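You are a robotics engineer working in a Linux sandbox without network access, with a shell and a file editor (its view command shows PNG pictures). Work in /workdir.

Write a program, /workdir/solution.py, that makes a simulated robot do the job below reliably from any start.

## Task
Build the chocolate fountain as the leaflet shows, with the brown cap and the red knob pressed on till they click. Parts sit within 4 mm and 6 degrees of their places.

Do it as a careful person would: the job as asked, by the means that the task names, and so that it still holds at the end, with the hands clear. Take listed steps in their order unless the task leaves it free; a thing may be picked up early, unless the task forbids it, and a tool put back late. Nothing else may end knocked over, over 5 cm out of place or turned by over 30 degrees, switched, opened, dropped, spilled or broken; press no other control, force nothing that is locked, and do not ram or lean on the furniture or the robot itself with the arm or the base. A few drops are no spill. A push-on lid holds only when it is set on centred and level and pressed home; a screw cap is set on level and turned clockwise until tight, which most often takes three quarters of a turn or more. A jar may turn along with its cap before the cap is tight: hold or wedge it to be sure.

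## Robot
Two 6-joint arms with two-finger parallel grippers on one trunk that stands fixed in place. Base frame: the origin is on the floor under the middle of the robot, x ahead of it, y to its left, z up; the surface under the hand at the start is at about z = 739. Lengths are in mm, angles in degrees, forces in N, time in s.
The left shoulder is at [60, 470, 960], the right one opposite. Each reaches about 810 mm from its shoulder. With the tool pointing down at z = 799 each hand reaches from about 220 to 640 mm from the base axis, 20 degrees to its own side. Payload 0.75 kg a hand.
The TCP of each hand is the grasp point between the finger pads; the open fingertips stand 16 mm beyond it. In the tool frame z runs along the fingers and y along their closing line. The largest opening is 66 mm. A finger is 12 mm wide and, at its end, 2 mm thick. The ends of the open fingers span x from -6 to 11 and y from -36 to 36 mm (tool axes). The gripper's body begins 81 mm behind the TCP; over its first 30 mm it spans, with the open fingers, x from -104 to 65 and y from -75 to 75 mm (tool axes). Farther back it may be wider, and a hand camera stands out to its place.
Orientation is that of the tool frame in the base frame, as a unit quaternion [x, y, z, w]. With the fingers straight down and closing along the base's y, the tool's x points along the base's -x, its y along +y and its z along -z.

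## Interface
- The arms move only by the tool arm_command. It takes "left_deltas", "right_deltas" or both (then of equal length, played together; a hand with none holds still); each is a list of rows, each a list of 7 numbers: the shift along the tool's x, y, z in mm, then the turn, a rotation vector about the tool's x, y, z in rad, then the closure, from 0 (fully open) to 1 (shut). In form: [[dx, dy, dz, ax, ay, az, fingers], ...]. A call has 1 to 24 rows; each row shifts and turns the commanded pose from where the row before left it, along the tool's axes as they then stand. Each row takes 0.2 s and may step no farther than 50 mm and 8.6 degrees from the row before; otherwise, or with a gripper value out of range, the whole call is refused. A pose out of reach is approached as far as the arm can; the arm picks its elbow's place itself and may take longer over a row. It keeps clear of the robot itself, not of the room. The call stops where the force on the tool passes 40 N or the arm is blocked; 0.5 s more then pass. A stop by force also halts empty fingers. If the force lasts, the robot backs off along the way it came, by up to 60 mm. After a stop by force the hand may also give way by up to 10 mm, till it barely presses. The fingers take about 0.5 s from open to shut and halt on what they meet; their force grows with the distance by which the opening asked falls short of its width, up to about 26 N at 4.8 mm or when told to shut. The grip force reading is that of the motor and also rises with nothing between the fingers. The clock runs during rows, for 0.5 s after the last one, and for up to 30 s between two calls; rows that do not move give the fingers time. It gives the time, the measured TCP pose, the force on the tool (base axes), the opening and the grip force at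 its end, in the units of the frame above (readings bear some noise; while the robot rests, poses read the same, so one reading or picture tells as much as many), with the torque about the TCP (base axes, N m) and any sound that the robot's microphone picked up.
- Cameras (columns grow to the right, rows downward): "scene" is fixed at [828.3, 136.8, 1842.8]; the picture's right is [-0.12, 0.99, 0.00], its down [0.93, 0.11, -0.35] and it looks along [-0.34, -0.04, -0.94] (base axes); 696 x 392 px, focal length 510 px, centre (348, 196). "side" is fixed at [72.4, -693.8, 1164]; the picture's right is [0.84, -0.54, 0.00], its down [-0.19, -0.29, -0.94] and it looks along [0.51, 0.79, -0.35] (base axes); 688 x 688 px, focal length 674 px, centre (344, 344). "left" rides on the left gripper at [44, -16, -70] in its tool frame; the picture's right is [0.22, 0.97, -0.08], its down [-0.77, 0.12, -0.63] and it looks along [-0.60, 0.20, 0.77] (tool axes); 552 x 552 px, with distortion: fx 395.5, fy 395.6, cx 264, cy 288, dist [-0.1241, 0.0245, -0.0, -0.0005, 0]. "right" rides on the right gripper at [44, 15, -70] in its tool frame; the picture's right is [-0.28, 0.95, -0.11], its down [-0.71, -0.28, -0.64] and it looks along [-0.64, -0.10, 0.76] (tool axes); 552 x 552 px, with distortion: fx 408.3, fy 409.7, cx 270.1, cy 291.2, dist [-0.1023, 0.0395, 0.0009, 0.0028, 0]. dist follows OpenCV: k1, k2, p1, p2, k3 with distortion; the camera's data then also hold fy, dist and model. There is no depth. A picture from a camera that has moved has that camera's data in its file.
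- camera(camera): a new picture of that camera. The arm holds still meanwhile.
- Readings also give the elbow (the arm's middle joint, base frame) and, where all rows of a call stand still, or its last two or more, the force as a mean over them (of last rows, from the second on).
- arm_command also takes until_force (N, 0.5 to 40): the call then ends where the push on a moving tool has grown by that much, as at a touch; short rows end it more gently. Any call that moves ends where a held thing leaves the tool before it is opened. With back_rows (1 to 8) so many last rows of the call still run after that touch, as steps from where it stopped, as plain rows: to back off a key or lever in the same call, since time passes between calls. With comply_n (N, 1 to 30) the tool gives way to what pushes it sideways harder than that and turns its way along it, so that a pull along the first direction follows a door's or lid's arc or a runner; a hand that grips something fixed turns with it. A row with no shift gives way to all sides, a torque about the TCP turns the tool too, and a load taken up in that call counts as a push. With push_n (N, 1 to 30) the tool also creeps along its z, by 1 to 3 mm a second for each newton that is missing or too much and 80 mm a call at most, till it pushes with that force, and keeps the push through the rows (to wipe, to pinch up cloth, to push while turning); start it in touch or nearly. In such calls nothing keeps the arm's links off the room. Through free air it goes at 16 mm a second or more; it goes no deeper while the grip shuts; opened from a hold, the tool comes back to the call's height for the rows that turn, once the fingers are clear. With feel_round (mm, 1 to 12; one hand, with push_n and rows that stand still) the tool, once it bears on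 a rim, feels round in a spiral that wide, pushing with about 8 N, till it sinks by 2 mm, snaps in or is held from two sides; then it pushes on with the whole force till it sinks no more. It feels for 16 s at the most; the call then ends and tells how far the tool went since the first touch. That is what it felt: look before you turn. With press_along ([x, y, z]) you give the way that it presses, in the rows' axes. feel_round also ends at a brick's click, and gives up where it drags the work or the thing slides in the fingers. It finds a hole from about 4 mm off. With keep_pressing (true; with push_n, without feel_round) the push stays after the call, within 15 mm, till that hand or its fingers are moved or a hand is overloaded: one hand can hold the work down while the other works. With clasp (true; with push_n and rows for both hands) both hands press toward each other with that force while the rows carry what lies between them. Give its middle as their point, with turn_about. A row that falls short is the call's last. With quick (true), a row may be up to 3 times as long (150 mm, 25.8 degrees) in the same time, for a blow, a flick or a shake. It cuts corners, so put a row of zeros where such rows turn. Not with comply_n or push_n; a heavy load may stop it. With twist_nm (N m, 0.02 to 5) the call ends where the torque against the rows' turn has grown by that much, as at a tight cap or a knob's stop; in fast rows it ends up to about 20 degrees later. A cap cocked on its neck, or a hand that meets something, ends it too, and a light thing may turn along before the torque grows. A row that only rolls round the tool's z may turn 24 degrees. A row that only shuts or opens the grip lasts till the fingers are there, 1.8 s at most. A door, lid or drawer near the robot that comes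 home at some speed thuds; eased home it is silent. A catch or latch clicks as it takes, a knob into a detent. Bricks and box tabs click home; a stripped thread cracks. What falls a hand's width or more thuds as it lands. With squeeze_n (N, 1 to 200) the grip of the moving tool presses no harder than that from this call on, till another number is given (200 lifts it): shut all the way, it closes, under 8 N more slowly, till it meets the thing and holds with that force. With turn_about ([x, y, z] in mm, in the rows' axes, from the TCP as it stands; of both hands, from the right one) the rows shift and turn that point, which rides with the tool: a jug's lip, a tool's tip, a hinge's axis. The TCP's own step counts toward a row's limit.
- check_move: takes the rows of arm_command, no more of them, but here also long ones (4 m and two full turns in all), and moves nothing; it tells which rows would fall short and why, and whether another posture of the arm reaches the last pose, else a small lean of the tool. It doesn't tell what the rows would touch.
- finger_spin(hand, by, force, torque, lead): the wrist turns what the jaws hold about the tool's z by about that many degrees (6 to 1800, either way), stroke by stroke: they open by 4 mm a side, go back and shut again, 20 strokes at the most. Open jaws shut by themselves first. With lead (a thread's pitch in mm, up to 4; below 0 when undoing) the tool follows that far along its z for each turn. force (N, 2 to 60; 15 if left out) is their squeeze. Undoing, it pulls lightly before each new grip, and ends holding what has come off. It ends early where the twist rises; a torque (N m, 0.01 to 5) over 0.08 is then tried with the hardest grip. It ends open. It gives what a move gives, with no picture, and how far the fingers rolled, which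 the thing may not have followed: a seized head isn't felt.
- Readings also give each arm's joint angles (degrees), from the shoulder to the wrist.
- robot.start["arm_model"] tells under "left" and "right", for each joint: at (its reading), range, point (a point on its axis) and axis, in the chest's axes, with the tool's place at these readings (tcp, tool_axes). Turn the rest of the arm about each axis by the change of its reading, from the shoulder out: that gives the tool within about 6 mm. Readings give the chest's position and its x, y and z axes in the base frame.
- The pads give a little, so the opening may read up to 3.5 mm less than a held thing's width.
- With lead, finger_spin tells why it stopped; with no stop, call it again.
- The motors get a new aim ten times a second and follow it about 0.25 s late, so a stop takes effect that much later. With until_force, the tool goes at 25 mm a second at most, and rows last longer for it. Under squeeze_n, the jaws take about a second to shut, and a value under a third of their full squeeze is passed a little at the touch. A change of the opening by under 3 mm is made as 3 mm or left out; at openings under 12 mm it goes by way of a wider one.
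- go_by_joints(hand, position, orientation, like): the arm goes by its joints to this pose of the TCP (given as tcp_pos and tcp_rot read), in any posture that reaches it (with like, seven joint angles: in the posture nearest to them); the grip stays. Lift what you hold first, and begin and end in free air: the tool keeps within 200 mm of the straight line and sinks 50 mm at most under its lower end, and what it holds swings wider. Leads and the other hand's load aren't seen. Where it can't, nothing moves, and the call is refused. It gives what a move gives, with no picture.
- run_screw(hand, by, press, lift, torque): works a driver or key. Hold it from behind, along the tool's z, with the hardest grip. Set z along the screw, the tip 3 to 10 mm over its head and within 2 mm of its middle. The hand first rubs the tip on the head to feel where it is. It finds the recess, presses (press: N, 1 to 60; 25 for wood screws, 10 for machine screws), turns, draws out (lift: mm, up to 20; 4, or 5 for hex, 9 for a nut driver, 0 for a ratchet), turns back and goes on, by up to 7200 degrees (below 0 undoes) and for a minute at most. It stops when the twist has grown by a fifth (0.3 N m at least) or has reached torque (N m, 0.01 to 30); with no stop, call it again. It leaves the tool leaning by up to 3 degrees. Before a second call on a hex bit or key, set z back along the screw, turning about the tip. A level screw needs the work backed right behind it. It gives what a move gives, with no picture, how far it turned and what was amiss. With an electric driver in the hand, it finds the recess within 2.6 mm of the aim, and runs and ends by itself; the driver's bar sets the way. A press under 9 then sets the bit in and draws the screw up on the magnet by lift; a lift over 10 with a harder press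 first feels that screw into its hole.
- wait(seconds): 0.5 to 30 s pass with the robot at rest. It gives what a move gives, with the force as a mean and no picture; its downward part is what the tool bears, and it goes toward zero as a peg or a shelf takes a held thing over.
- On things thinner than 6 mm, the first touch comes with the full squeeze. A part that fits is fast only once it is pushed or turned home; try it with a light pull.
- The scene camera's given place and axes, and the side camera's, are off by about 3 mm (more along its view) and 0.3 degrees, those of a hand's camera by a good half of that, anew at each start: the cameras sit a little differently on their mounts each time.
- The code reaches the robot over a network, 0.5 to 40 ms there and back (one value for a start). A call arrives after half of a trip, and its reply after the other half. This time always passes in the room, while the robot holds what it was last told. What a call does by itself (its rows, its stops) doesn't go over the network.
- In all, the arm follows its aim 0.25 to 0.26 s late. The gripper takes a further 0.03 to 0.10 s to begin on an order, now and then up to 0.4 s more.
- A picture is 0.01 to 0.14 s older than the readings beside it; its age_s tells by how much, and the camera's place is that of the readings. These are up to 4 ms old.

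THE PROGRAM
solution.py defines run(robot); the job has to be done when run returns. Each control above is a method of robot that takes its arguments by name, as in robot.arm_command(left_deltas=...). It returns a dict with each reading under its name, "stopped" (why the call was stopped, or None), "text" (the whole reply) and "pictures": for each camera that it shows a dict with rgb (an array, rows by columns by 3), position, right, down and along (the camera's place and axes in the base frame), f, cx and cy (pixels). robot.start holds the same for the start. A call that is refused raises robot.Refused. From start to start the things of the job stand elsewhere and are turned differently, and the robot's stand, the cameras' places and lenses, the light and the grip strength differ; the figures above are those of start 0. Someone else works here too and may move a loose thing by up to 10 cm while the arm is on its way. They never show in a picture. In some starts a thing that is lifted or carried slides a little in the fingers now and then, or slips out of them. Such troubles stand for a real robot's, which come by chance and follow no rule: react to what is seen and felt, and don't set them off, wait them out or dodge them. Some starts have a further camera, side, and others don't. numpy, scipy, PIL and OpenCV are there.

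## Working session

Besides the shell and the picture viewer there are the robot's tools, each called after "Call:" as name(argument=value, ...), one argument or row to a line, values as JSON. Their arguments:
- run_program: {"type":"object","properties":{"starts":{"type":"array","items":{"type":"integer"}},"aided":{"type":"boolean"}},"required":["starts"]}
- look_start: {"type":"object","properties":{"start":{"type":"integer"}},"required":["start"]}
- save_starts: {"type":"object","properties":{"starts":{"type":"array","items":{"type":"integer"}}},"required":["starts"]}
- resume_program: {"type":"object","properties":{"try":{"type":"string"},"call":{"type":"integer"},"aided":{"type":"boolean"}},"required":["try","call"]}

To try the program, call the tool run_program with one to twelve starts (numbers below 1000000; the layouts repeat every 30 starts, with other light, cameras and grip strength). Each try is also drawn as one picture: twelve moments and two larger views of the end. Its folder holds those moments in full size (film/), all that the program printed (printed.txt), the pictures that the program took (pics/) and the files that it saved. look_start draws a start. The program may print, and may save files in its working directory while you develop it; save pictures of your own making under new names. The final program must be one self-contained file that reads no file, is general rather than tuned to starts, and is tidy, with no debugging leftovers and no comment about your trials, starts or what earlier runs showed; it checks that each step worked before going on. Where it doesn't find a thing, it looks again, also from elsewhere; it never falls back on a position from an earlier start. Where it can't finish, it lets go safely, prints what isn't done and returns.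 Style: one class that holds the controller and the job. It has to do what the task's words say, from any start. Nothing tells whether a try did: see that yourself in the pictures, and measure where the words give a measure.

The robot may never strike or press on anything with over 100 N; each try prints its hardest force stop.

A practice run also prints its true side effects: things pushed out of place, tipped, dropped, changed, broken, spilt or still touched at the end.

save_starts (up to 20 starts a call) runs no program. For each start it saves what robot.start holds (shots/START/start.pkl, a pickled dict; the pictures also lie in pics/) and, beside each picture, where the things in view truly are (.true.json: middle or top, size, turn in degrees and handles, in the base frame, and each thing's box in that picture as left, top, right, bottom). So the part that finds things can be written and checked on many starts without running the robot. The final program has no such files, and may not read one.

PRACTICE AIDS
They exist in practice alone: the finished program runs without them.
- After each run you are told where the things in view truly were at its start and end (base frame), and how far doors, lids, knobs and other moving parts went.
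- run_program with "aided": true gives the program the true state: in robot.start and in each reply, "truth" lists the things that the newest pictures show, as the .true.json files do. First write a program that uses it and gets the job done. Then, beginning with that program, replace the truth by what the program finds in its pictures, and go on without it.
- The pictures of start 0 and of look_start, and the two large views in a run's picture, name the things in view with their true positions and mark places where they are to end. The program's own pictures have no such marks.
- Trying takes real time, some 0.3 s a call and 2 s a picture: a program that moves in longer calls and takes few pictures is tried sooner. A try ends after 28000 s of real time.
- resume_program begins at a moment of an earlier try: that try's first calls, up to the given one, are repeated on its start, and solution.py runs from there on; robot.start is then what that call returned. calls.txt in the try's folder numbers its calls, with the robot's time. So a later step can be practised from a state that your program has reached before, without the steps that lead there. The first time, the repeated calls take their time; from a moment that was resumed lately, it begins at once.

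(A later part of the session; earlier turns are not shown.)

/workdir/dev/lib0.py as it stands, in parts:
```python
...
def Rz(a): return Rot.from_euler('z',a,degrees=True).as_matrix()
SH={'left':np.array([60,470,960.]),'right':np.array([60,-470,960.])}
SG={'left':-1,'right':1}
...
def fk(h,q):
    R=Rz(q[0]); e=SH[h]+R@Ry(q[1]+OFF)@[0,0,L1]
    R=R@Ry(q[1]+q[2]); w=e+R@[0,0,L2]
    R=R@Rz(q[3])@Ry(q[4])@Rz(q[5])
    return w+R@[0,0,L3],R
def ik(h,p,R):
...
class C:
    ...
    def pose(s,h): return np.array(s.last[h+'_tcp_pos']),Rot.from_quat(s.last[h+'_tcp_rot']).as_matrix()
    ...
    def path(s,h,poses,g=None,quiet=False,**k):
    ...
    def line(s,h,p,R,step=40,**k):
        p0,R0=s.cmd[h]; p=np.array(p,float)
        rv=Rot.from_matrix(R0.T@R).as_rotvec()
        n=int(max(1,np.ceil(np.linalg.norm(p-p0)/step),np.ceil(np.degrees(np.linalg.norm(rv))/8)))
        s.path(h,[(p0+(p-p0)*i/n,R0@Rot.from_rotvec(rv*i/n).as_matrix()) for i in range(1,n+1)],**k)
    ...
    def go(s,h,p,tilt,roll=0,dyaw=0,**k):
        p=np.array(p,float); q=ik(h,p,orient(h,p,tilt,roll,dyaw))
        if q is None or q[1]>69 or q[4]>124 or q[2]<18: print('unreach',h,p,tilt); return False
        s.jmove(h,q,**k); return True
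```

Call:
run_program(
  starts=[3,4],
  aided=true,
)

```text
start 3: the program ran to its end; ended at 129 s after 177 calls; force stops 0; side effects: none; picture: runs/008_start3/film.png
truly, at the start (base frame, mm): fountain base middle [450.0, 20.0, 775.0], turned -78.0 degrees; fountain basin middle [342.0, 251.0, 748.0], turned 1.0 degrees; shaft seal middle [452.0, 440.0, 737.0], turned 172.0 degrees; tower tube middle [617.0, 322.0, 795.0], turned 1.0 degrees; long spacer middle [380.0, 362.0, 748.0], turned 56.0 degrees; large tier middle [590.0, -291.0, 746.0], turned -143.0 degrees; short spacer middle [534.0, 263.0, 744.0], turned -106.0 degrees; medium tier middle [444.0, -261.0, 746.0], turned 15.0 degrees; short spacer middle [460.0, 182.0, 744.0], turned -73.0 degrees; small tier middle [586.0, -424.0, 746.0], turned -168.0 degrees; tower crown middle [477.0, -399.0, 744.0], turned -168.0 degrees; white auger middle [580.0, 182.0, 819.0], turned -29.0 degrees; auger guide middle [512.0, 363.0, 746.0], turned -19.0 degrees; skewer cup middle [717.0, -384.0, 765.0], turned -83.0 degrees; auger cap middle [313.0, -93.0, 742.0], turned 44.0 degrees; switch knob middle [576.0, 92.0, 740.0], turned -93.0 degrees
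truly, at the end (base frame, mm): fountain base middle [450.0, 20.0, 775.0], turned -78.0 degrees; fountain basin middle [342.0, 251.0, 748.0], turned 1.0 degrees; shaft seal middle [452.0, 440.0, 737.0], turned 172.0 degrees; tower tube middle [617.0, 322.0, 795.0], turned 1.0 degrees; long spacer middle [380.0, 362.0, 748.0], turned 56.0 degrees; large tier middle [590.0, -291.0, 746.0], turned -143.0 degrees; short spacer middle [534.0, 263.0, 744.0], turned -106.0 degrees; medium tier middle [444.0, -261.0, 746.0], turned 15.0 degrees; short spacer middle [460.0, 182.0, 744.0], turned -73.0 degrees; small tier middle [586.0, -424.0, 746.0], turned -168.0 degrees; tower crown middle [477.0, -399.0, 744.0], turned -168.0 degrees; white auger middle [580.0, 182.0, 819.0], turned -29.0 degrees; auger guide middle [512.0, 363.0, 746.0], turned -19.0 degrees; skewer cup middle [717.0, -384.0, 765.0], turned -83.0 degrees; auger cap middle [313.0, -93.0, 742.0], turned 44.0 degrees; switch knob middle [576.0, 92.0, 740.0], turned -93.0 degrees
t: 129.1
left_tcp_pos: [358.5, 214.1, 987.4]
left_tcp_rot: [0.001, 1.0, 0.008, -0.01]
left_force: [-2.9, 0.7, -0.6]
left_wrist_torque: [-0.04, -0.02, 0.02]
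left_finger_gap: 65.9
left_grip_force: 0.2
left_joint angles: [40.6, 8.7, 0.0, 92.9, 0.0, 79.8, 40.4]
left_elbow: [138.9, 402.1, 1247.0]
right_tcp_pos: [401.4, -60.3, 946.5]
right_tcp_rot: [-0.409, 0.875, 0.108, 0.234]
right_force: [3.2, 2.2, 0.4]
right_wrist_torque: [0.06, -0.04, 0.0]
right_finger_gap: 65.9
right_grip_force: 0.0
right_joint angles: [50.3, 18.8, 0.0, 91.8, -0.3, 39.6, 0.2]
right_elbow: [158.1, -352.0, 1225.0]
right joints allow a turn about the tool's z of: [170.0, -170.0]
chest position: [0.0, 0.1, 960.0]
chest axes: [[1.0, 0.0, 0.0], [0.0, 1.0, 0.0], [0.0, 0.0, 1.0]]

start 4: the program ran to its end; ended at 130 s after 177 calls; force stops 0; side effects: none; picture: runs/008_start4/film.png
truly, at the start (base frame, mm): fountain base middle [485.0, -34.0, 781.0], turned -88.0 degrees; fountain basin middle [343.0, 250.0, 752.0], turned -18.0 degrees; shaft seal middle [514.0, 422.0, 741.0], turned 119.0 degrees; tower tube middle [672.0, 332.0, 803.0], turned -7.0 degrees; long spacer middle [530.0, 312.0, 752.0], turned 83.0 degrees; large tier middle [401.0, -297.0, 750.0], turned 2.0 degrees; short spacer middle [363.0, 429.0, 748.0], turned 114.0 degrees; medium tier middle [606.0, -293.0, 750.0], turned -9.0 degrees; short spacer middle [652.0, 395.0, 748.0], turned 24.0 degrees; small tier middle [612.0, -413.0, 750.0], turned 90.0 degrees; tower crown middle [350.0, -438.0, 749.0], turned 50.0 degrees; white auger middle [556.0, 208.0, 828.0], turned -115.0 degrees; auger guide middle [516.0, -267.0, 750.0], turned -158.0 degrees; skewer cup middle [609.0, -154.0, 770.0], turned -63.0 degrees; auger cap middle [600.0, 4.0, 746.0], turned -85.0 degrees; switch knob middle [342.0, 59.0, 744.0], turned 136.0 degrees
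truly, at the end (base frame, mm): fountain base middle [485.0, -34.0, 781.0], turned -88.0 degrees; fountain basin middle [343.0, 250.0, 752.0], turned -18.0 degrees; shaft seal middle [514.0, 422.0, 741.0], turned 119.0 degrees; tower tube middle [672.0, 332.0, 803.0], turned -7.0 degrees; long spacer middle [530.0, 312.0, 752.0], turned 83.0 degrees; large tier middle [401.0, -297.0, 750.0], turned 2.0 degrees; short spacer middle [363.0, 429.0, 748.0], turned 114.0 degrees; medium tier middle [606.0, -293.0, 750.0], turned -9.0 degrees; short spacer middle [652.0, 395.0, 748.0], turned 24.0 degrees; small tier middle [612.0, -413.0, 750.0], turned 90.0 degrees; tower crown middle [350.0, -438.0, 749.0], turned 50.0 degrees; white auger middle [556.0, 208.0, 828.0], turned -115.0 degrees; auger guide middle [516.0, -267.0, 750.0], turned -158.0 degrees; skewer cup middle [609.0, -154.0, 770.0], turned -63.0 degrees; auger cap middle [600.0, 4.0, 746.0], turned -85.0 degrees; switch knob middle [342.0, 59.0, 744.0], turned 136.0 degrees
t: 129.6
left_tcp_pos: [360.0, 210.3, 1008.0]
left_tcp_rot: [0.002, 1.0, 0.009, -0.01]
left_force: [-1.5, 0.4, -0.3]
left_wrist_torque: [-0.08, -0.02, -0.01]
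left_finger_gap: 65.9
left_grip_force: 0.1
left_joint angles: [40.8, 8.8, 0.0, 88.7, 0.0, 84.0, 40.6]
left_elbow: [139.0, 401.0, 1247.0]
right_tcp_pos: [401.2, -60.1, 946.2]
right_tcp_rot: [-0.412, 0.874, 0.107, 0.234]
right_force: [3.8, 4.1, -0.3]
right_wrist_torque: [0.03, -0.05, 0.01]
right_finger_gap: 65.9
right_grip_force: 0.0
right_joint angles: [50.3, 18.8, 0.0, 91.7, -0.4, 39.6, 0.1]
right_elbow: [158.1, -352.0, 1224.9]
right joints allow a turn about the tool's z of: [170.0, -170.0]
chest position: [-0.0, 0.1, 960.0]
chest axes: [[1.0, 0.0, 0.0], [0.0, 1.0, 0.0], [0.0, 0.0, 1.0]]
```

```bash
cd /workdir && ls -la --time-style=full-iso runs/ runs/00[89]*
```

```text
runs/:
total 36
drwxr-xr-x 9 agent agent 4096 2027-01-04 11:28:33.300164067 +0000 .
drwxr-xr-x 8 agent agent 4096 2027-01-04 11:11:06.220114010 +0000 ..
drwxr-xr-x 3 agent agent 4096 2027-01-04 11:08:53.164107649 +0000 003_start2
drwxr-xr-x 4 agent agent 4096 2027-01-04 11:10:09.428111295 +0000 004_start0
drwxr-xr-x 4 agent agent 4096 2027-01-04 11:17:24.052132073 +0000 005_start3
drwxr-xr-x 4 agent agent 4096 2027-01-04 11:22:55.104147899 +0000 006_start3
drwxr-xr-x 4 agent agent 4096 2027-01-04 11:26:34.116158369 +0000 007_start3
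drwxr-xr-x 4 agent agent 4096 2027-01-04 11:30:33.036169791 +0000 008_start3
drwxr-xr-x 4 agent agent 4096 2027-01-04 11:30:35.744169921 +0000 008_start4

runs/008_start3:
total 1936
drwxr-xr-x 4 agent agent    4096 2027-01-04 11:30:33.036169791 +0000 .
drwxr-xr-x 9 agent agent    4096 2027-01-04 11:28:33.300164067 +0000 ..
-rw-r--r-- 1 agent agent    3993 1970-01-01 00:00:00.000000000 +0000 calls.txt
-rw-r--r-- 1 agent agent   66806 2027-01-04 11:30:25.184169416 +0000 d.pkl
drwxr-xr-x 2 agent agent    4096 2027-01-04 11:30:33.016169790 +0000 film
-rw-r--r-- 1 agent agent 1049063 1970-01-01 00:00:00.000000000 +0000 film.png
-rw-r--r-- 1 agent agent  827615 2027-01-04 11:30:25.192169416 +0000 log.pkl
drwxr-xr-x 2 agent agent    4096 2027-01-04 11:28:31.135456764 +0000 pics
-rw-r--r-- 1 agent agent     749 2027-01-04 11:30:25.196169416 +0000 printed.txt
-rw-r--r-- 1 agent agent     572 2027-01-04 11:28:30.450487564 +0000 solution.py

runs/008_start4:
total 1932
drwxr-xr-x 4 agent agent    4096 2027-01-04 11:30:35.744169921 +0000 .
drwxr-xr-x 9 agent agent    4096 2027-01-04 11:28:33.300164067 +0000 ..
-rw-r--r-- 1 agent agent    3993 1970-01-01 00:00:00.000000000 +0000 calls.txt
-rw-r--r-- 1 agent agent   66806 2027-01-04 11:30:28.044169552 +0000 d.pkl
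drwxr-xr-x 2 agent agent    4096 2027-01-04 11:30:35.720169919 +0000 film
-rw-r--r-- 1 agent agent 1047406 1970-01-01 00:00:00.000000000 +0000 film.png
-rw-r--r-- 1 agent agent  828004 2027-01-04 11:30:28.048169553 +0000 log.pkl
drwxr-xr-x 2 agent agent    4096 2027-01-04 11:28:33.851499662 +0000 pics
-rw-r--r-- 1 agent agent     754 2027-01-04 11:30:28.052169553 +0000 printed.txt
-rw-r--r-- 1 agent agent     572 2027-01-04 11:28:33.307141590 +0000 solution.py
```

```bash
cd /workdir && export OMP_NUM_THREADS=1 && python3 -c "import matplotlib; print(matplotlib.__version__)"; cat > dev/fr.py <<'EOF'
from lib0 import *
for s in (3,4):
    D=pickle.load(open(f'runs/008_start{s}/d.pkl','rb'))
    for j in range(5):
        E=[d for d in D if d[0]==j]; q0=E[0][1]; p0=fk('right',q0)[0]; J=(fk('right',q0+np.eye(6)[j]*.01)[0]-p0)/.01; n=np.linalg.norm(J)
        if s==3: print(j,'cmd',' '.join('%4.1f'%((d[1][j]-q0[j])*n) for d in E),'mm/deg',n.round(1))
        print(j,'pos',' '.join('%4.1f'%((d[2]-p0)@J/n) for d in E))
        print(j,'q  ',' '.join('%4.1f'%((d[4][j]-q0[j])) for d in E),'others',E[-2][4]-E[0][4])
log=pickle.load(open('runs/005_start3/log.pkl','rb'))
e=[e for e in log if e['name']=='camera'][3]; print(e['reply']['pictures'],e['last']['left_tcp_pos'],e['last']['left_tcp_rot'])
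EOF
python3 dev/fr.py
```

```text
0 cmd  0.0  1.4  1.9  2.3  2.8  3.3  3.7  4.2  4.6  5.1  5.6  6.0  6.5  7.0  5.1  3.7  3.3  2.8  2.3  1.9  1.4  0.9  0.5 -0.0 -0.5 -0.9 -1.4 -1.9 -2.3 -2.8 -3.3 -3.7 -4.2 -4.6 -1.4 mm/deg 9.3
0 pos  0.9  0.4  0.4  0.4  0.6  0.6  0.6  1.9  2.4  2.7  3.5  3.5  4.6  4.6  4.7  4.5  4.5  4.8  4.8  4.5  4.5  3.0  3.0  3.0  2.2  2.1  0.2  0.2  0.1 -0.7 -0.7 -0.7 -1.7 -1.8 -1.2
0 q    0.1  0.1  0.1  0.1  0.1  0.1  0.1  0.2  0.3  0.3  0.4  0.4  0.5  0.6  0.6  0.5  0.5  0.5  0.5  0.5  0.5  0.4  0.4  0.4  0.2  0.2  0.0  0.0  0.0 -0.1 -0.1 -0.1 -0.2 -0.2 -0.2 others [-0.3  0.1  0.4  0.1  0.1 -0.5]
1 cmd  0.0  2.2  3.0  3.7  4.5  5.2  6.0  6.7  7.4  8.2  8.9  9.7 10.4 11.2  8.2  6.0  5.2  4.5  3.7  3.0  2.2  1.5  0.7 -0.0 -0.7 -1.5 -2.2 -3.0 -3.7 -4.5 -5.2 -6.0 -6.7 -7.4 -2.2 mm/deg 9.3
1 pos -3.5 -3.2 -3.0 -0.5 -0.5 -0.5 -0.7  0.3  3.8  4.1  4.3  4.7  5.8  6.8  7.1  6.8  6.9  7.0  6.1  6.1  6.2  6.4  7.0  7.0  6.4  6.4  6.5  6.5  6.2  4.0  3.2  3.2  2.9  3.3  2.8
1 q   -0.5 -0.4 -0.4 -0.1 -0.1 -0.1 -0.1  0.0  0.3  0.3  0.3  0.4  0.5  0.6  0.6  0.6  0.6  0.6  0.6  0.6  0.6  0.6  0.6  0.6  0.6  0.6  0.6  0.6  0.5  0.4  0.3  0.3  0.2  0.2  0.2 others [-0.1  0.7  0.  -0.2  0.1  0. ]
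2 cmd  0.0  2.0  2.6  3.3  3.9  4.6  5.3  5.9  6.6  7.2  7.9  8.5  9.2  9.9  7.2  5.3  4.6  3.9  3.3  2.6  2.0  1.3  0.7  0.0 -0.7 -1.3 -2.0 -2.6 -3.3 -3.9 -4.6 -5.3 -5.9 -6.6 -2.0 mm/deg 8.2
2 pos  2.6  3.2  3.6  4.9  6.3  6.4  7.5  7.5 10.4  8.7  8.4 10.0 10.6 13.8 13.7 13.4 12.2 10.6 10.4  9.4  9.4  8.9  8.6  7.3  6.0  6.5  6.0  4.7  4.3  4.3  2.6  1.0  1.0  1.0  1.2
2 q   -0.2  0.0  0.0  0.2  0.4  0.4  0.6  0.7  0.7  0.7  0.7  0.9  1.0  1.1  1.1  1.1  1.0  0.7  0.7  0.7  0.7  0.6  0.5  0.3  0.3  0.3  0.2  0.0  0.0  0.0 -0.3 -0.3 -0.3 -0.3 -0.3 others [ 0.   0.  -0.1  0.  -0.1  0.1]
3 cmd  0.0  1.0  1.3  1.7  2.0  2.3  2.7  3.0  3.4  3.7  4.0  4.4  4.7  5.0  3.7  2.7  2.3  2.0  1.7  1.3  1.0  0.7  0.3 -0.0 -0.3 -0.7 -1.0 -1.3 -1.7 -2.0 -2.3 -2.7 -3.0 -3.4 -1.0 mm/deg 2.2
3 pos -0.5  0.5  0.5  1.4  1.1  1.1  2.6  2.6  2.6  3.8  3.9  3.9  4.4  4.4  4.6  2.8  2.8  2.7  1.1  1.5  1.3  1.3 -0.6 -0.6 -1.1 -0.9 -0.9 -1.5 -1.6 -2.7 -2.7 -2.7 -2.7 -4.0 -1.4
3 q    0.0  0.5  0.5  0.9  0.8  0.8  1.4  1.4  1.4  1.9  2.0  2.0  2.2  2.2  2.3  1.6  1.6  1.5  0.8  1.0  0.9  0.9  0.1  0.1 -0.2 -0.2 -0.2 -0.4 -0.4 -0.9 -0.9 -0.9 -0.9 -1.4 -0.3 others [ 0.   0.   0.  -1.4  0.2  0.1]
4 cmd  0.0  1.6  2.1  2.6  3.1  3.7  4.2  4.7  5.2  5.8  6.3  6.8  7.3  7.8  5.8  4.2  3.7  3.1  2.6  2.1  1.6  1.0  0.5 -0.0 -0.5 -1.0 -1.6 -2.1 -2.6 -3.1 -3.7 -4.2 -4.7 -5.2 -1.6 mm/deg 3.5
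4 pos  1.2  3.8  3.9  4.5  5.5  5.5  5.1  6.0  6.2  8.6  8.5  8.5  9.7  9.8  9.9  7.1  7.1  7.1  4.6  4.6  5.0  5.0  3.4  2.3  2.4  2.2  2.1  2.0  0.4  0.4  0.4 -0.3 -2.2 -2.4 -0.4
4 q   -0.3  0.5  0.5  0.7  1.0  1.0  0.9  1.0  1.1  1.8  1.7  1.7  2.0  2.1  2.1  1.3  1.3  1.3  0.6  0.6  0.7  0.7  0.3 -0.1  0.0 -0.1 -0.1 -0.2 -0.6 -0.6 -0.6 -0.8 -1.4 -1.4 -0.8 others [ 0.   0.   0.1 -0.3 -1.1  0.3]
0 pos -2.5 -2.2 -2.1 -0.2 -0.2  0.1  0.1  1.2  1.2  1.6  1.9  2.5  3.1  4.0  4.0  4.3  4.6  4.6  4.7  4.1  3.7  3.7  3.7  2.1  2.1  2.0  1.2  1.0 -0.6 -0.6 -0.6 -0.6 -2.1 -2.1 -2.6
0 q   -0.1 -0.1 -0.1  0.1  0.1  0.1  0.1  0.3  0.3  0.3  0.3  0.4  0.4  0.5  0.5  0.5  0.5  0.5  0.5  0.5  0.5  0.5  0.5  0.3  0.3  0.3  0.2  0.2  0.0  0.0  0.0  0.0 -0.2 -0.2 -0.2 others [-0.1  0.2  0.2  0.6  0.  -0.7]
1 pos -4.6 -1.7 -1.4 -1.3 -1.1  0.5  3.8  3.8  4.3  4.3  5.5  6.1  7.0  7.4  7.9  7.8  7.8  7.8  8.0  8.3  7.4  7.4  7.5  7.5  7.8  7.9  5.6  5.7  5.8  5.9  4.9  5.3  3.6  3.6  3.1
1 q   -0.4 -0.1 -0.1  0.0  0.0  0.0  0.3  0.3  0.3  0.3  0.5  0.5  0.6  0.7  0.7  0.7  0.7  0.7  0.7  0.7  0.7  0.7  0.7  0.7  0.7  0.7  0.5  0.5  0.5  0.5  0.4  0.4  0.2  0.2  0.2 others [0.  0.6 0.3 0.5 0.3 0. ]
2 pos  2.9  4.6  5.9  5.4  5.4  6.0  8.4  8.6 11.0 10.5 10.1 10.0 10.0 10.9 11.0 11.9 10.6 10.6 10.9 10.0  9.0  8.3  7.3  4.4  4.3  4.5  5.1  5.1  4.7  3.1  3.1  1.5 -1.0 -0.1 -0.3
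2 q   -0.2  0.1  0.1  0.1  0.1  0.3  0.6  0.7  0.7  0.7  0.7  0.8  0.8  0.8  0.8  0.8  0.8  0.8  0.8  0.7  0.5  0.3  0.1  0.1  0.1  0.1  0.1  0.1  0.0 -0.3 -0.3 -0.6 -0.6 -0.6 -0.6 others [ 0.   0.  -0.4  0.   0.2  0.1]
3 pos -1.2  0.1  0.0  1.3  1.2  1.2  1.2  2.5  2.5  2.5  2.6  2.6  2.6  3.9  2.7  2.6  1.9  0.9  1.0  1.0  0.3  0.2 -0.6 -0.6 -1.5 -1.5 -1.5 -1.5 -3.6 -3.6 -3.6 -2.8 -2.8 -4.6 -2.9
3 q   -0.4  0.2  0.2  0.7  0.7  0.7  0.7  1.2  1.2  1.2  1.3  1.3  1.3  1.8  1.3  1.3  1.0  0.5  0.5  0.5  0.3  0.3 -0.2 -0.2 -0.5 -0.6 -0.6 -0.6 -1.5 -1.5 -1.5 -1.2 -1.2 -2.1 -1.3 others [ 0.   0.   0.1 -1.7 -0.1  0. ]
4 pos  2.3  2.5  5.1  5.1  5.1  5.1  6.1  7.3  7.3  7.3  8.8  8.8 10.3 10.3  8.1  8.1  6.2  6.2  5.7  5.8  5.8  3.6  3.6  3.0  3.0  3.0  0.9  0.8  0.2  0.1  0.1  0.1 -0.4 -2.3 -0.3
4 q    0.2  0.1  0.8  0.8  0.8  0.8  1.1  1.4  1.4  1.4  1.9  1.9  2.2  2.2  1.7  1.7  1.1  1.1  1.0  1.0  1.0  0.4  0.4  0.2  0.1  0.1 -0.4 -0.4 -0.6 -0.7 -0.7 -0.7 -0.8 -1.3 -0.8 others [ 0.   0.   0.1  0.1 -1.5  0. ]
{'left': {'position': array([ 453.7,   55.8, 1038.7]), 'right': array([-0.61, -0.79,  0.05]), 'down': array([-0.78,  0.61,  0.14]), 'along': array([-0.15,  0.05, -0.99]), 'f': 442.1, 'cx': 266.1, 'cy': 272.2, 'fy': 441.6, 'dist': array([-0.09,  0.01, -0.  , -0.  ,  0.  ]), 'model': 'radial', 'age_s': 0.036}} [441.0, 67.3, 946.8] [0.858, -0.467, 0.204, 0.065]Traceback (most recent call last):
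  File "<string>", line 1, in <module>
    import matplotlib; print(matplotlib.__version__)
    ^^^^^^^^^^^^^^^^^
ModuleNotFoundError: No module named 'matplotlib'
```

```bash
cd /workdir && cat > solution.py <<'EOF'
import sys; sys.path.insert(0,'/workdir/dev')
from lib0 import *
def run(robot):
    c=C(robot); h='right'; p=np.array([400,-60,950.]); out=open('out.txt','w')
    c.go(h,p+[0,0,30],30,quiet=True); c.go(h,p,30,quiet=True)
    q0=ik(h,*c.cmd[h]); R=c.cmd[h][1]; A=Rz(q0[0]); F=lambda v:' '.join('%4.1f'%x for x in v)
    for mode in('comply','away','joints'):
      for j,st in ((3,.15),):
        q=q0.copy(); J=(fk(h,q0+np.eye(6)[j]*.01)[0]-p)/.01; n=np.linalg.norm(J); a=[];b=[]; t=c.last['t']
        for d in [1]*14+[-1]*8:
            q[j]+=d*st
            if mode=='comply': c.path(h,[fk(h,q)],quiet=True,comply_n=30)
            if mode=='away': c.path(h,[fk(h,q+[0,0,0,0,0,3]),fk(h,q)],quiet=True)
            if mode=='joints':
                P,Q=fk(h,q); c.last=robot.go_by_joints(hand=h,position=list(P),orientation=list(Rot.from_matrix(Q).as_quat())); c.cmd[h]=P,Q
            a.append((q[j]-q0[j])*n); b.append((c.pose(h)[0]-p)@J/n)
        print(mode,c.last['t']-t,'\n'+F(a),'\n'+F(b),file=out,flush=True)
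    for st,rows,k,roll in((2,1,{},0),(4,1,{},0),(4,4,{},0),(2,1,dict(comply_n=30),0),(2,1,{},2)):
        c.line(h,p+[0,0,60],R,quiet=True); c.line(h,p+[0,0,30],R,quiet=True); E=[]
        for i in range(1,19):
            c.line(h,p+[0,0,30-st*i],R@Rz(roll*(i%2)),step=st/rows+.01,quiet=True,**k); E.append((c.pose(h)[0]-c.cmd[h][0])@A)
        print(st,rows,k,roll,*['\n'+F(e) for e in np.array(E).T],file=out,flush=True)
    E=[]
    for i in range(10): c.path(h,[c.cmd[h]],quiet=True); E.append((c.pose(h)[0]-c.cmd[h][0])@A)
    print('still',*['\n'+F(e) for e in np.array(E).T],file=out,flush=True)
EOF
```

```text
(no output)
```

Call:
run_program(
  starts=[3],
  aided=true,
)

```text
start 3: the program ran to its end; ended at 146 s after 178 calls; force stops 0; side effects: none; picture: runs/009_start3/film.png
truly, at the start (base frame, mm): fountain base middle [450.0, 20.0, 775.0], turned -78.0 degrees; fountain basin middle [342.0, 251.0, 748.0], turned 1.0 degrees; shaft seal middle [452.0, 440.0, 737.0], turned 172.0 degrees; tower tube middle [617.0, 322.0, 795.0], turned 1.0 degrees; long spacer middle [380.0, 362.0, 748.0], turned 56.0 degrees; large tier middle [590.0, -291.0, 746.0], turned -143.0 degrees; short spacer middle [534.0, 263.0, 744.0], turned -106.0 degrees; medium tier middle [444.0, -261.0, 746.0], turned 15.0 degrees; short spacer middle [460.0, 182.0, 744.0], turned -73.0 degrees; small tier middle [586.0, -424.0, 746.0], turned -168.0 degrees; tower crown middle [477.0, -399.0, 744.0], turned -168.0 degrees; white auger middle [580.0, 182.0, 819.0], turned -29.0 degrees; auger guide middle [512.0, 363.0, 746.0], turned -19.0 degrees; skewer cup middle [717.0, -384.0, 765.0], turned -83.0 degrees; auger cap middle [313.0, -93.0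, 742.0], turned 44.0 degrees; switch knob middle [576.0, 92.0, 740.0], turned -93.0 degrees
truly, at the end (base frame, mm): fountain base middle [450.0, 20.0, 775.0], turned -78.0 degrees; fountain basin middle [342.0, 251.0, 748.0], turned 1.0 degrees; shaft seal middle [452.0, 440.0, 737.0], turned 172.0 degrees; tower tube middle [617.0, 322.0, 795.0], turned 1.0 degrees; long spacer middle [380.0, 362.0, 748.0], turned 56.0 degrees; large tier middle [590.0, -291.0, 746.0], turned -143.0 degrees; short spacer middle [534.0, 263.0, 744.0], turned -106.0 degrees; medium tier middle [444.0, -261.0, 746.0], turned 15.0 degrees; short spacer middle [460.0, 182.0, 744.0], turned -73.0 degrees; small tier middle [586.0, -424.0, 746.0], turned -168.0 degrees; tower crown middle [477.0, -399.0, 744.0], turned -168.0 degrees; white auger middle [580.0, 182.0, 819.0], turned -29.0 degrees; auger guide middle [512.0, 363.0, 746.0], turned -19.0 degrees; skewer cup middle [717.0, -384.0, 765.0], turned -83.0 degrees; auger cap middle [313.0, -93.0, 742.0], turned 44.0 degrees; switch knob middle [576.0, 92.0, 740.0], turned -93.0 degrees
```

```bash
cd /workdir && cat runs/009_start3/out.txt; python3 -c "
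import pickle
log=pickle.load(open('runs/005_start3/log.pkl','rb'))
e=[e for e in log if e['name']=='camera'][3]; print({k:(v.tolist() if hasattr(v,'tolist') else v) for k,v in e['reply']['pictures']['left'].items()})"
```

```text
comply 15.700000000000001 
 0.3  0.7  1.0  1.3  1.7  2.0  2.3  2.7  3.0  3.4  3.7  4.0  4.4  4.7  4.4  4.0  3.7  3.4  3.0  2.7  2.3  2.0 
 2.3  2.3  3.3  3.3  3.4  3.9  3.9  3.9  3.9  4.4  5.1  5.1  5.9  5.9  5.9  5.8  5.9  5.8  5.8  4.4  4.4  4.4
away 20.5 
 0.3  0.7  1.0  1.3  1.7  2.0  2.3  2.7  3.0  3.4  3.7  4.0  4.4  4.7  4.4  4.0  3.7  3.4  3.0  2.7  2.3  2.0 
 2.1  2.1  2.6  2.9  3.5  4.1  3.5  3.9  5.0  5.0  5.0  5.4  6.3  6.0  5.6  5.5  4.7  4.5  4.1  3.6  3.3  2.8
joints 15.699999999999996 
 0.3  0.7  1.0  1.3  1.7  2.0  2.3  2.7  3.0  3.4  3.7  4.0  4.4  4.7  4.4  4.0  3.7  3.4  3.0  2.7  2.3  2.0 
 2.1  2.0  1.9  1.9  2.2  2.5  2.5  2.5  2.5  3.4  5.0  4.4  4.4  4.4  4.4  4.4  4.4  4.7  3.5  3.3  3.3  2.6
2 1 {} 0 
-0.9 -0.9 -1.2 -2.0 -1.6 -1.6 -1.4 -1.3 -1.8 -2.0 -1.6 -1.2 -0.9 -2.2 -2.3 -1.8 -1.7 -1.4 
 0.5  0.7  0.6  0.7  0.7  0.8  0.7  1.0  0.7  0.8  0.9  0.8  0.7  0.9  1.0  1.1  1.2  0.9 
-4.9 -5.6 -4.7 -5.6 -4.6 -4.7 -4.7 -4.9 -4.8 -4.1 -5.9 -4.8 -4.9 -5.6 -4.9 -4.7 -4.7 -4.3
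4 1 {} 0 
-1.9 -1.5 -1.8 -1.5 -1.3 -1.4 -1.2 -1.7 -1.6 -1.5 -1.1 -1.2 -1.5 -1.4 -1.1 -2.0 -1.8 -2.1 
 0.6  1.0  0.9  0.9  1.0  1.2  1.0  1.2  1.4  1.2  1.4  1.3  1.5  1.5  1.5  1.6  1.7  1.5 
-4.0 -4.5 -4.5 -4.1 -4.1 -4.9 -4.7 -4.9 -5.6 -4.5 -4.6 -4.7 -5.3 -4.9 -4.5 -4.7 -4.6 -4.9
4 4 {} 0 
-0.8 -1.2 -1.2 -0.9 -0.5 -1.0 -1.0 -0.7 -0.3 -0.6 -1.3 -1.0 -1.0 -0.7 -1.1 -0.7 -0.4 -0.9 
 0.9  0.8  0.8  1.1  1.0  1.1  1.0  1.1  1.3  1.2  1.3  1.2  1.5  1.3  1.4  1.6  1.5  1.7 
-5.2 -5.3 -6.5 -6.2 -5.6 -5.8 -6.8 -6.1 -5.8 -6.3 -7.3 -6.4 -7.3 -7.0 -6.6 -7.3 -7.3 -8.0
2 1 {'comply_n': 30} 0 
-0.1 -0.3 -0.1 -0.1 -0.2 -0.2 -0.5 -0.3  0.1  0.0 -0.1 -0.3  0.1 -1.0 -0.8 -0.5 -0.3 -0.2 
 0.8  0.9  0.6  1.1  0.9  0.7  1.0  1.1  1.0  0.9  0.9  1.2  1.1  1.2  1.1  1.1  0.9  1.2 
-7.3 -6.8 -7.2 -6.5 -6.9 -6.8 -7.3 -6.5 -6.5 -7.1 -6.4 -6.7 -7.1 -7.4 -6.6 -7.1 -6.5 -6.8
2 1 {} 2 
-0.7 -0.9 -0.4 -0.5 -0.8 -0.7 -0.8 -0.9 -1.0 -0.2 -0.4 -0.6 -0.7 -1.2 -1.8 -1.2 -1.3 -1.0 
 0.1  0.3  0.5  0.6  1.1  1.3  0.9  0.9  0.4  0.9  0.7  0.6  0.8  1.3  0.2  1.2  0.9  1.7 
-6.9 -6.6 -6.8 -6.6 -6.7 -6.5 -6.5 -6.4 -6.4 -6.1 -6.0 -6.4 -6.1 -7.0 -7.4 -7.0 -7.0 -5.8
still 
-0.9 -0.9 -0.9 -0.9 -0.9 -0.9 -0.9 -0.9 -0.9 -0.9 
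 1.2  1.2  1.2  1.2  1.2  1.2  1.2  1.2  1.2  1.2 
-6.1 -6.1 -6.1 -6.1 -6.1 -6.1 -6.1 -6.1 -6.1 -6.1
{'position': [453.7, 55.8, 1038.7], 'right': [-0.6091, -0.7914, 0.0521], 'down': [-0.7795, 0.6095, 0.1449], 'along': [-0.1464, 0.0476, -0.9881], 'f': 442.1, 'cx': 266.1, 'cy': 272.2, 'fy': 441.6, 'dist': [-0.0938, 0.0142, -0.0006, -0.0013, 0.0], 'model': 'radial', 'age_s': 0.036}
```

```bash
cd /workdir && cat > solution.py <<'EOF'
import sys; sys.path.insert(0,'/workdir/dev')
from lib0 import *
def run(robot):
    c=C(robot); V=[]
    def go(h,x,y,tilt):
        p=np.array([x,-SG[h]*y,1010.]); az=np.degrees(np.arctan2(p[1]-SH[h][1],p[0]-60))
        return c.go(h,p,tilt,0,-az/2,quiet=True,step=48)
    def shot(n): V.append((n,robot.camera(camera=n)['pictures'][n],{k:v for k,v in c.last.items() if k not in('pictures','truth')}))
    for h in SH: go(h,260,500,0)
    for n in('scene','side'):
        if n in robot.start['pictures']: shot(n)
    for h in SH:
        for x,y,t in((220,330,0),(220,140,0),(350,130,0),(470,170,12),(360,320,0),(500,350,12),(500,530,12),(370,520,0),(230,510,0)):
            if go(h,x,y,t): shot(h)
    pickle.dump((V,robot.start['truth'],c.truth),open('views.pkl','wb'))
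EOF
df -h /workdir | tail -1
```

```text
/dev/vda        252G  1.8G   80G   3% /
```

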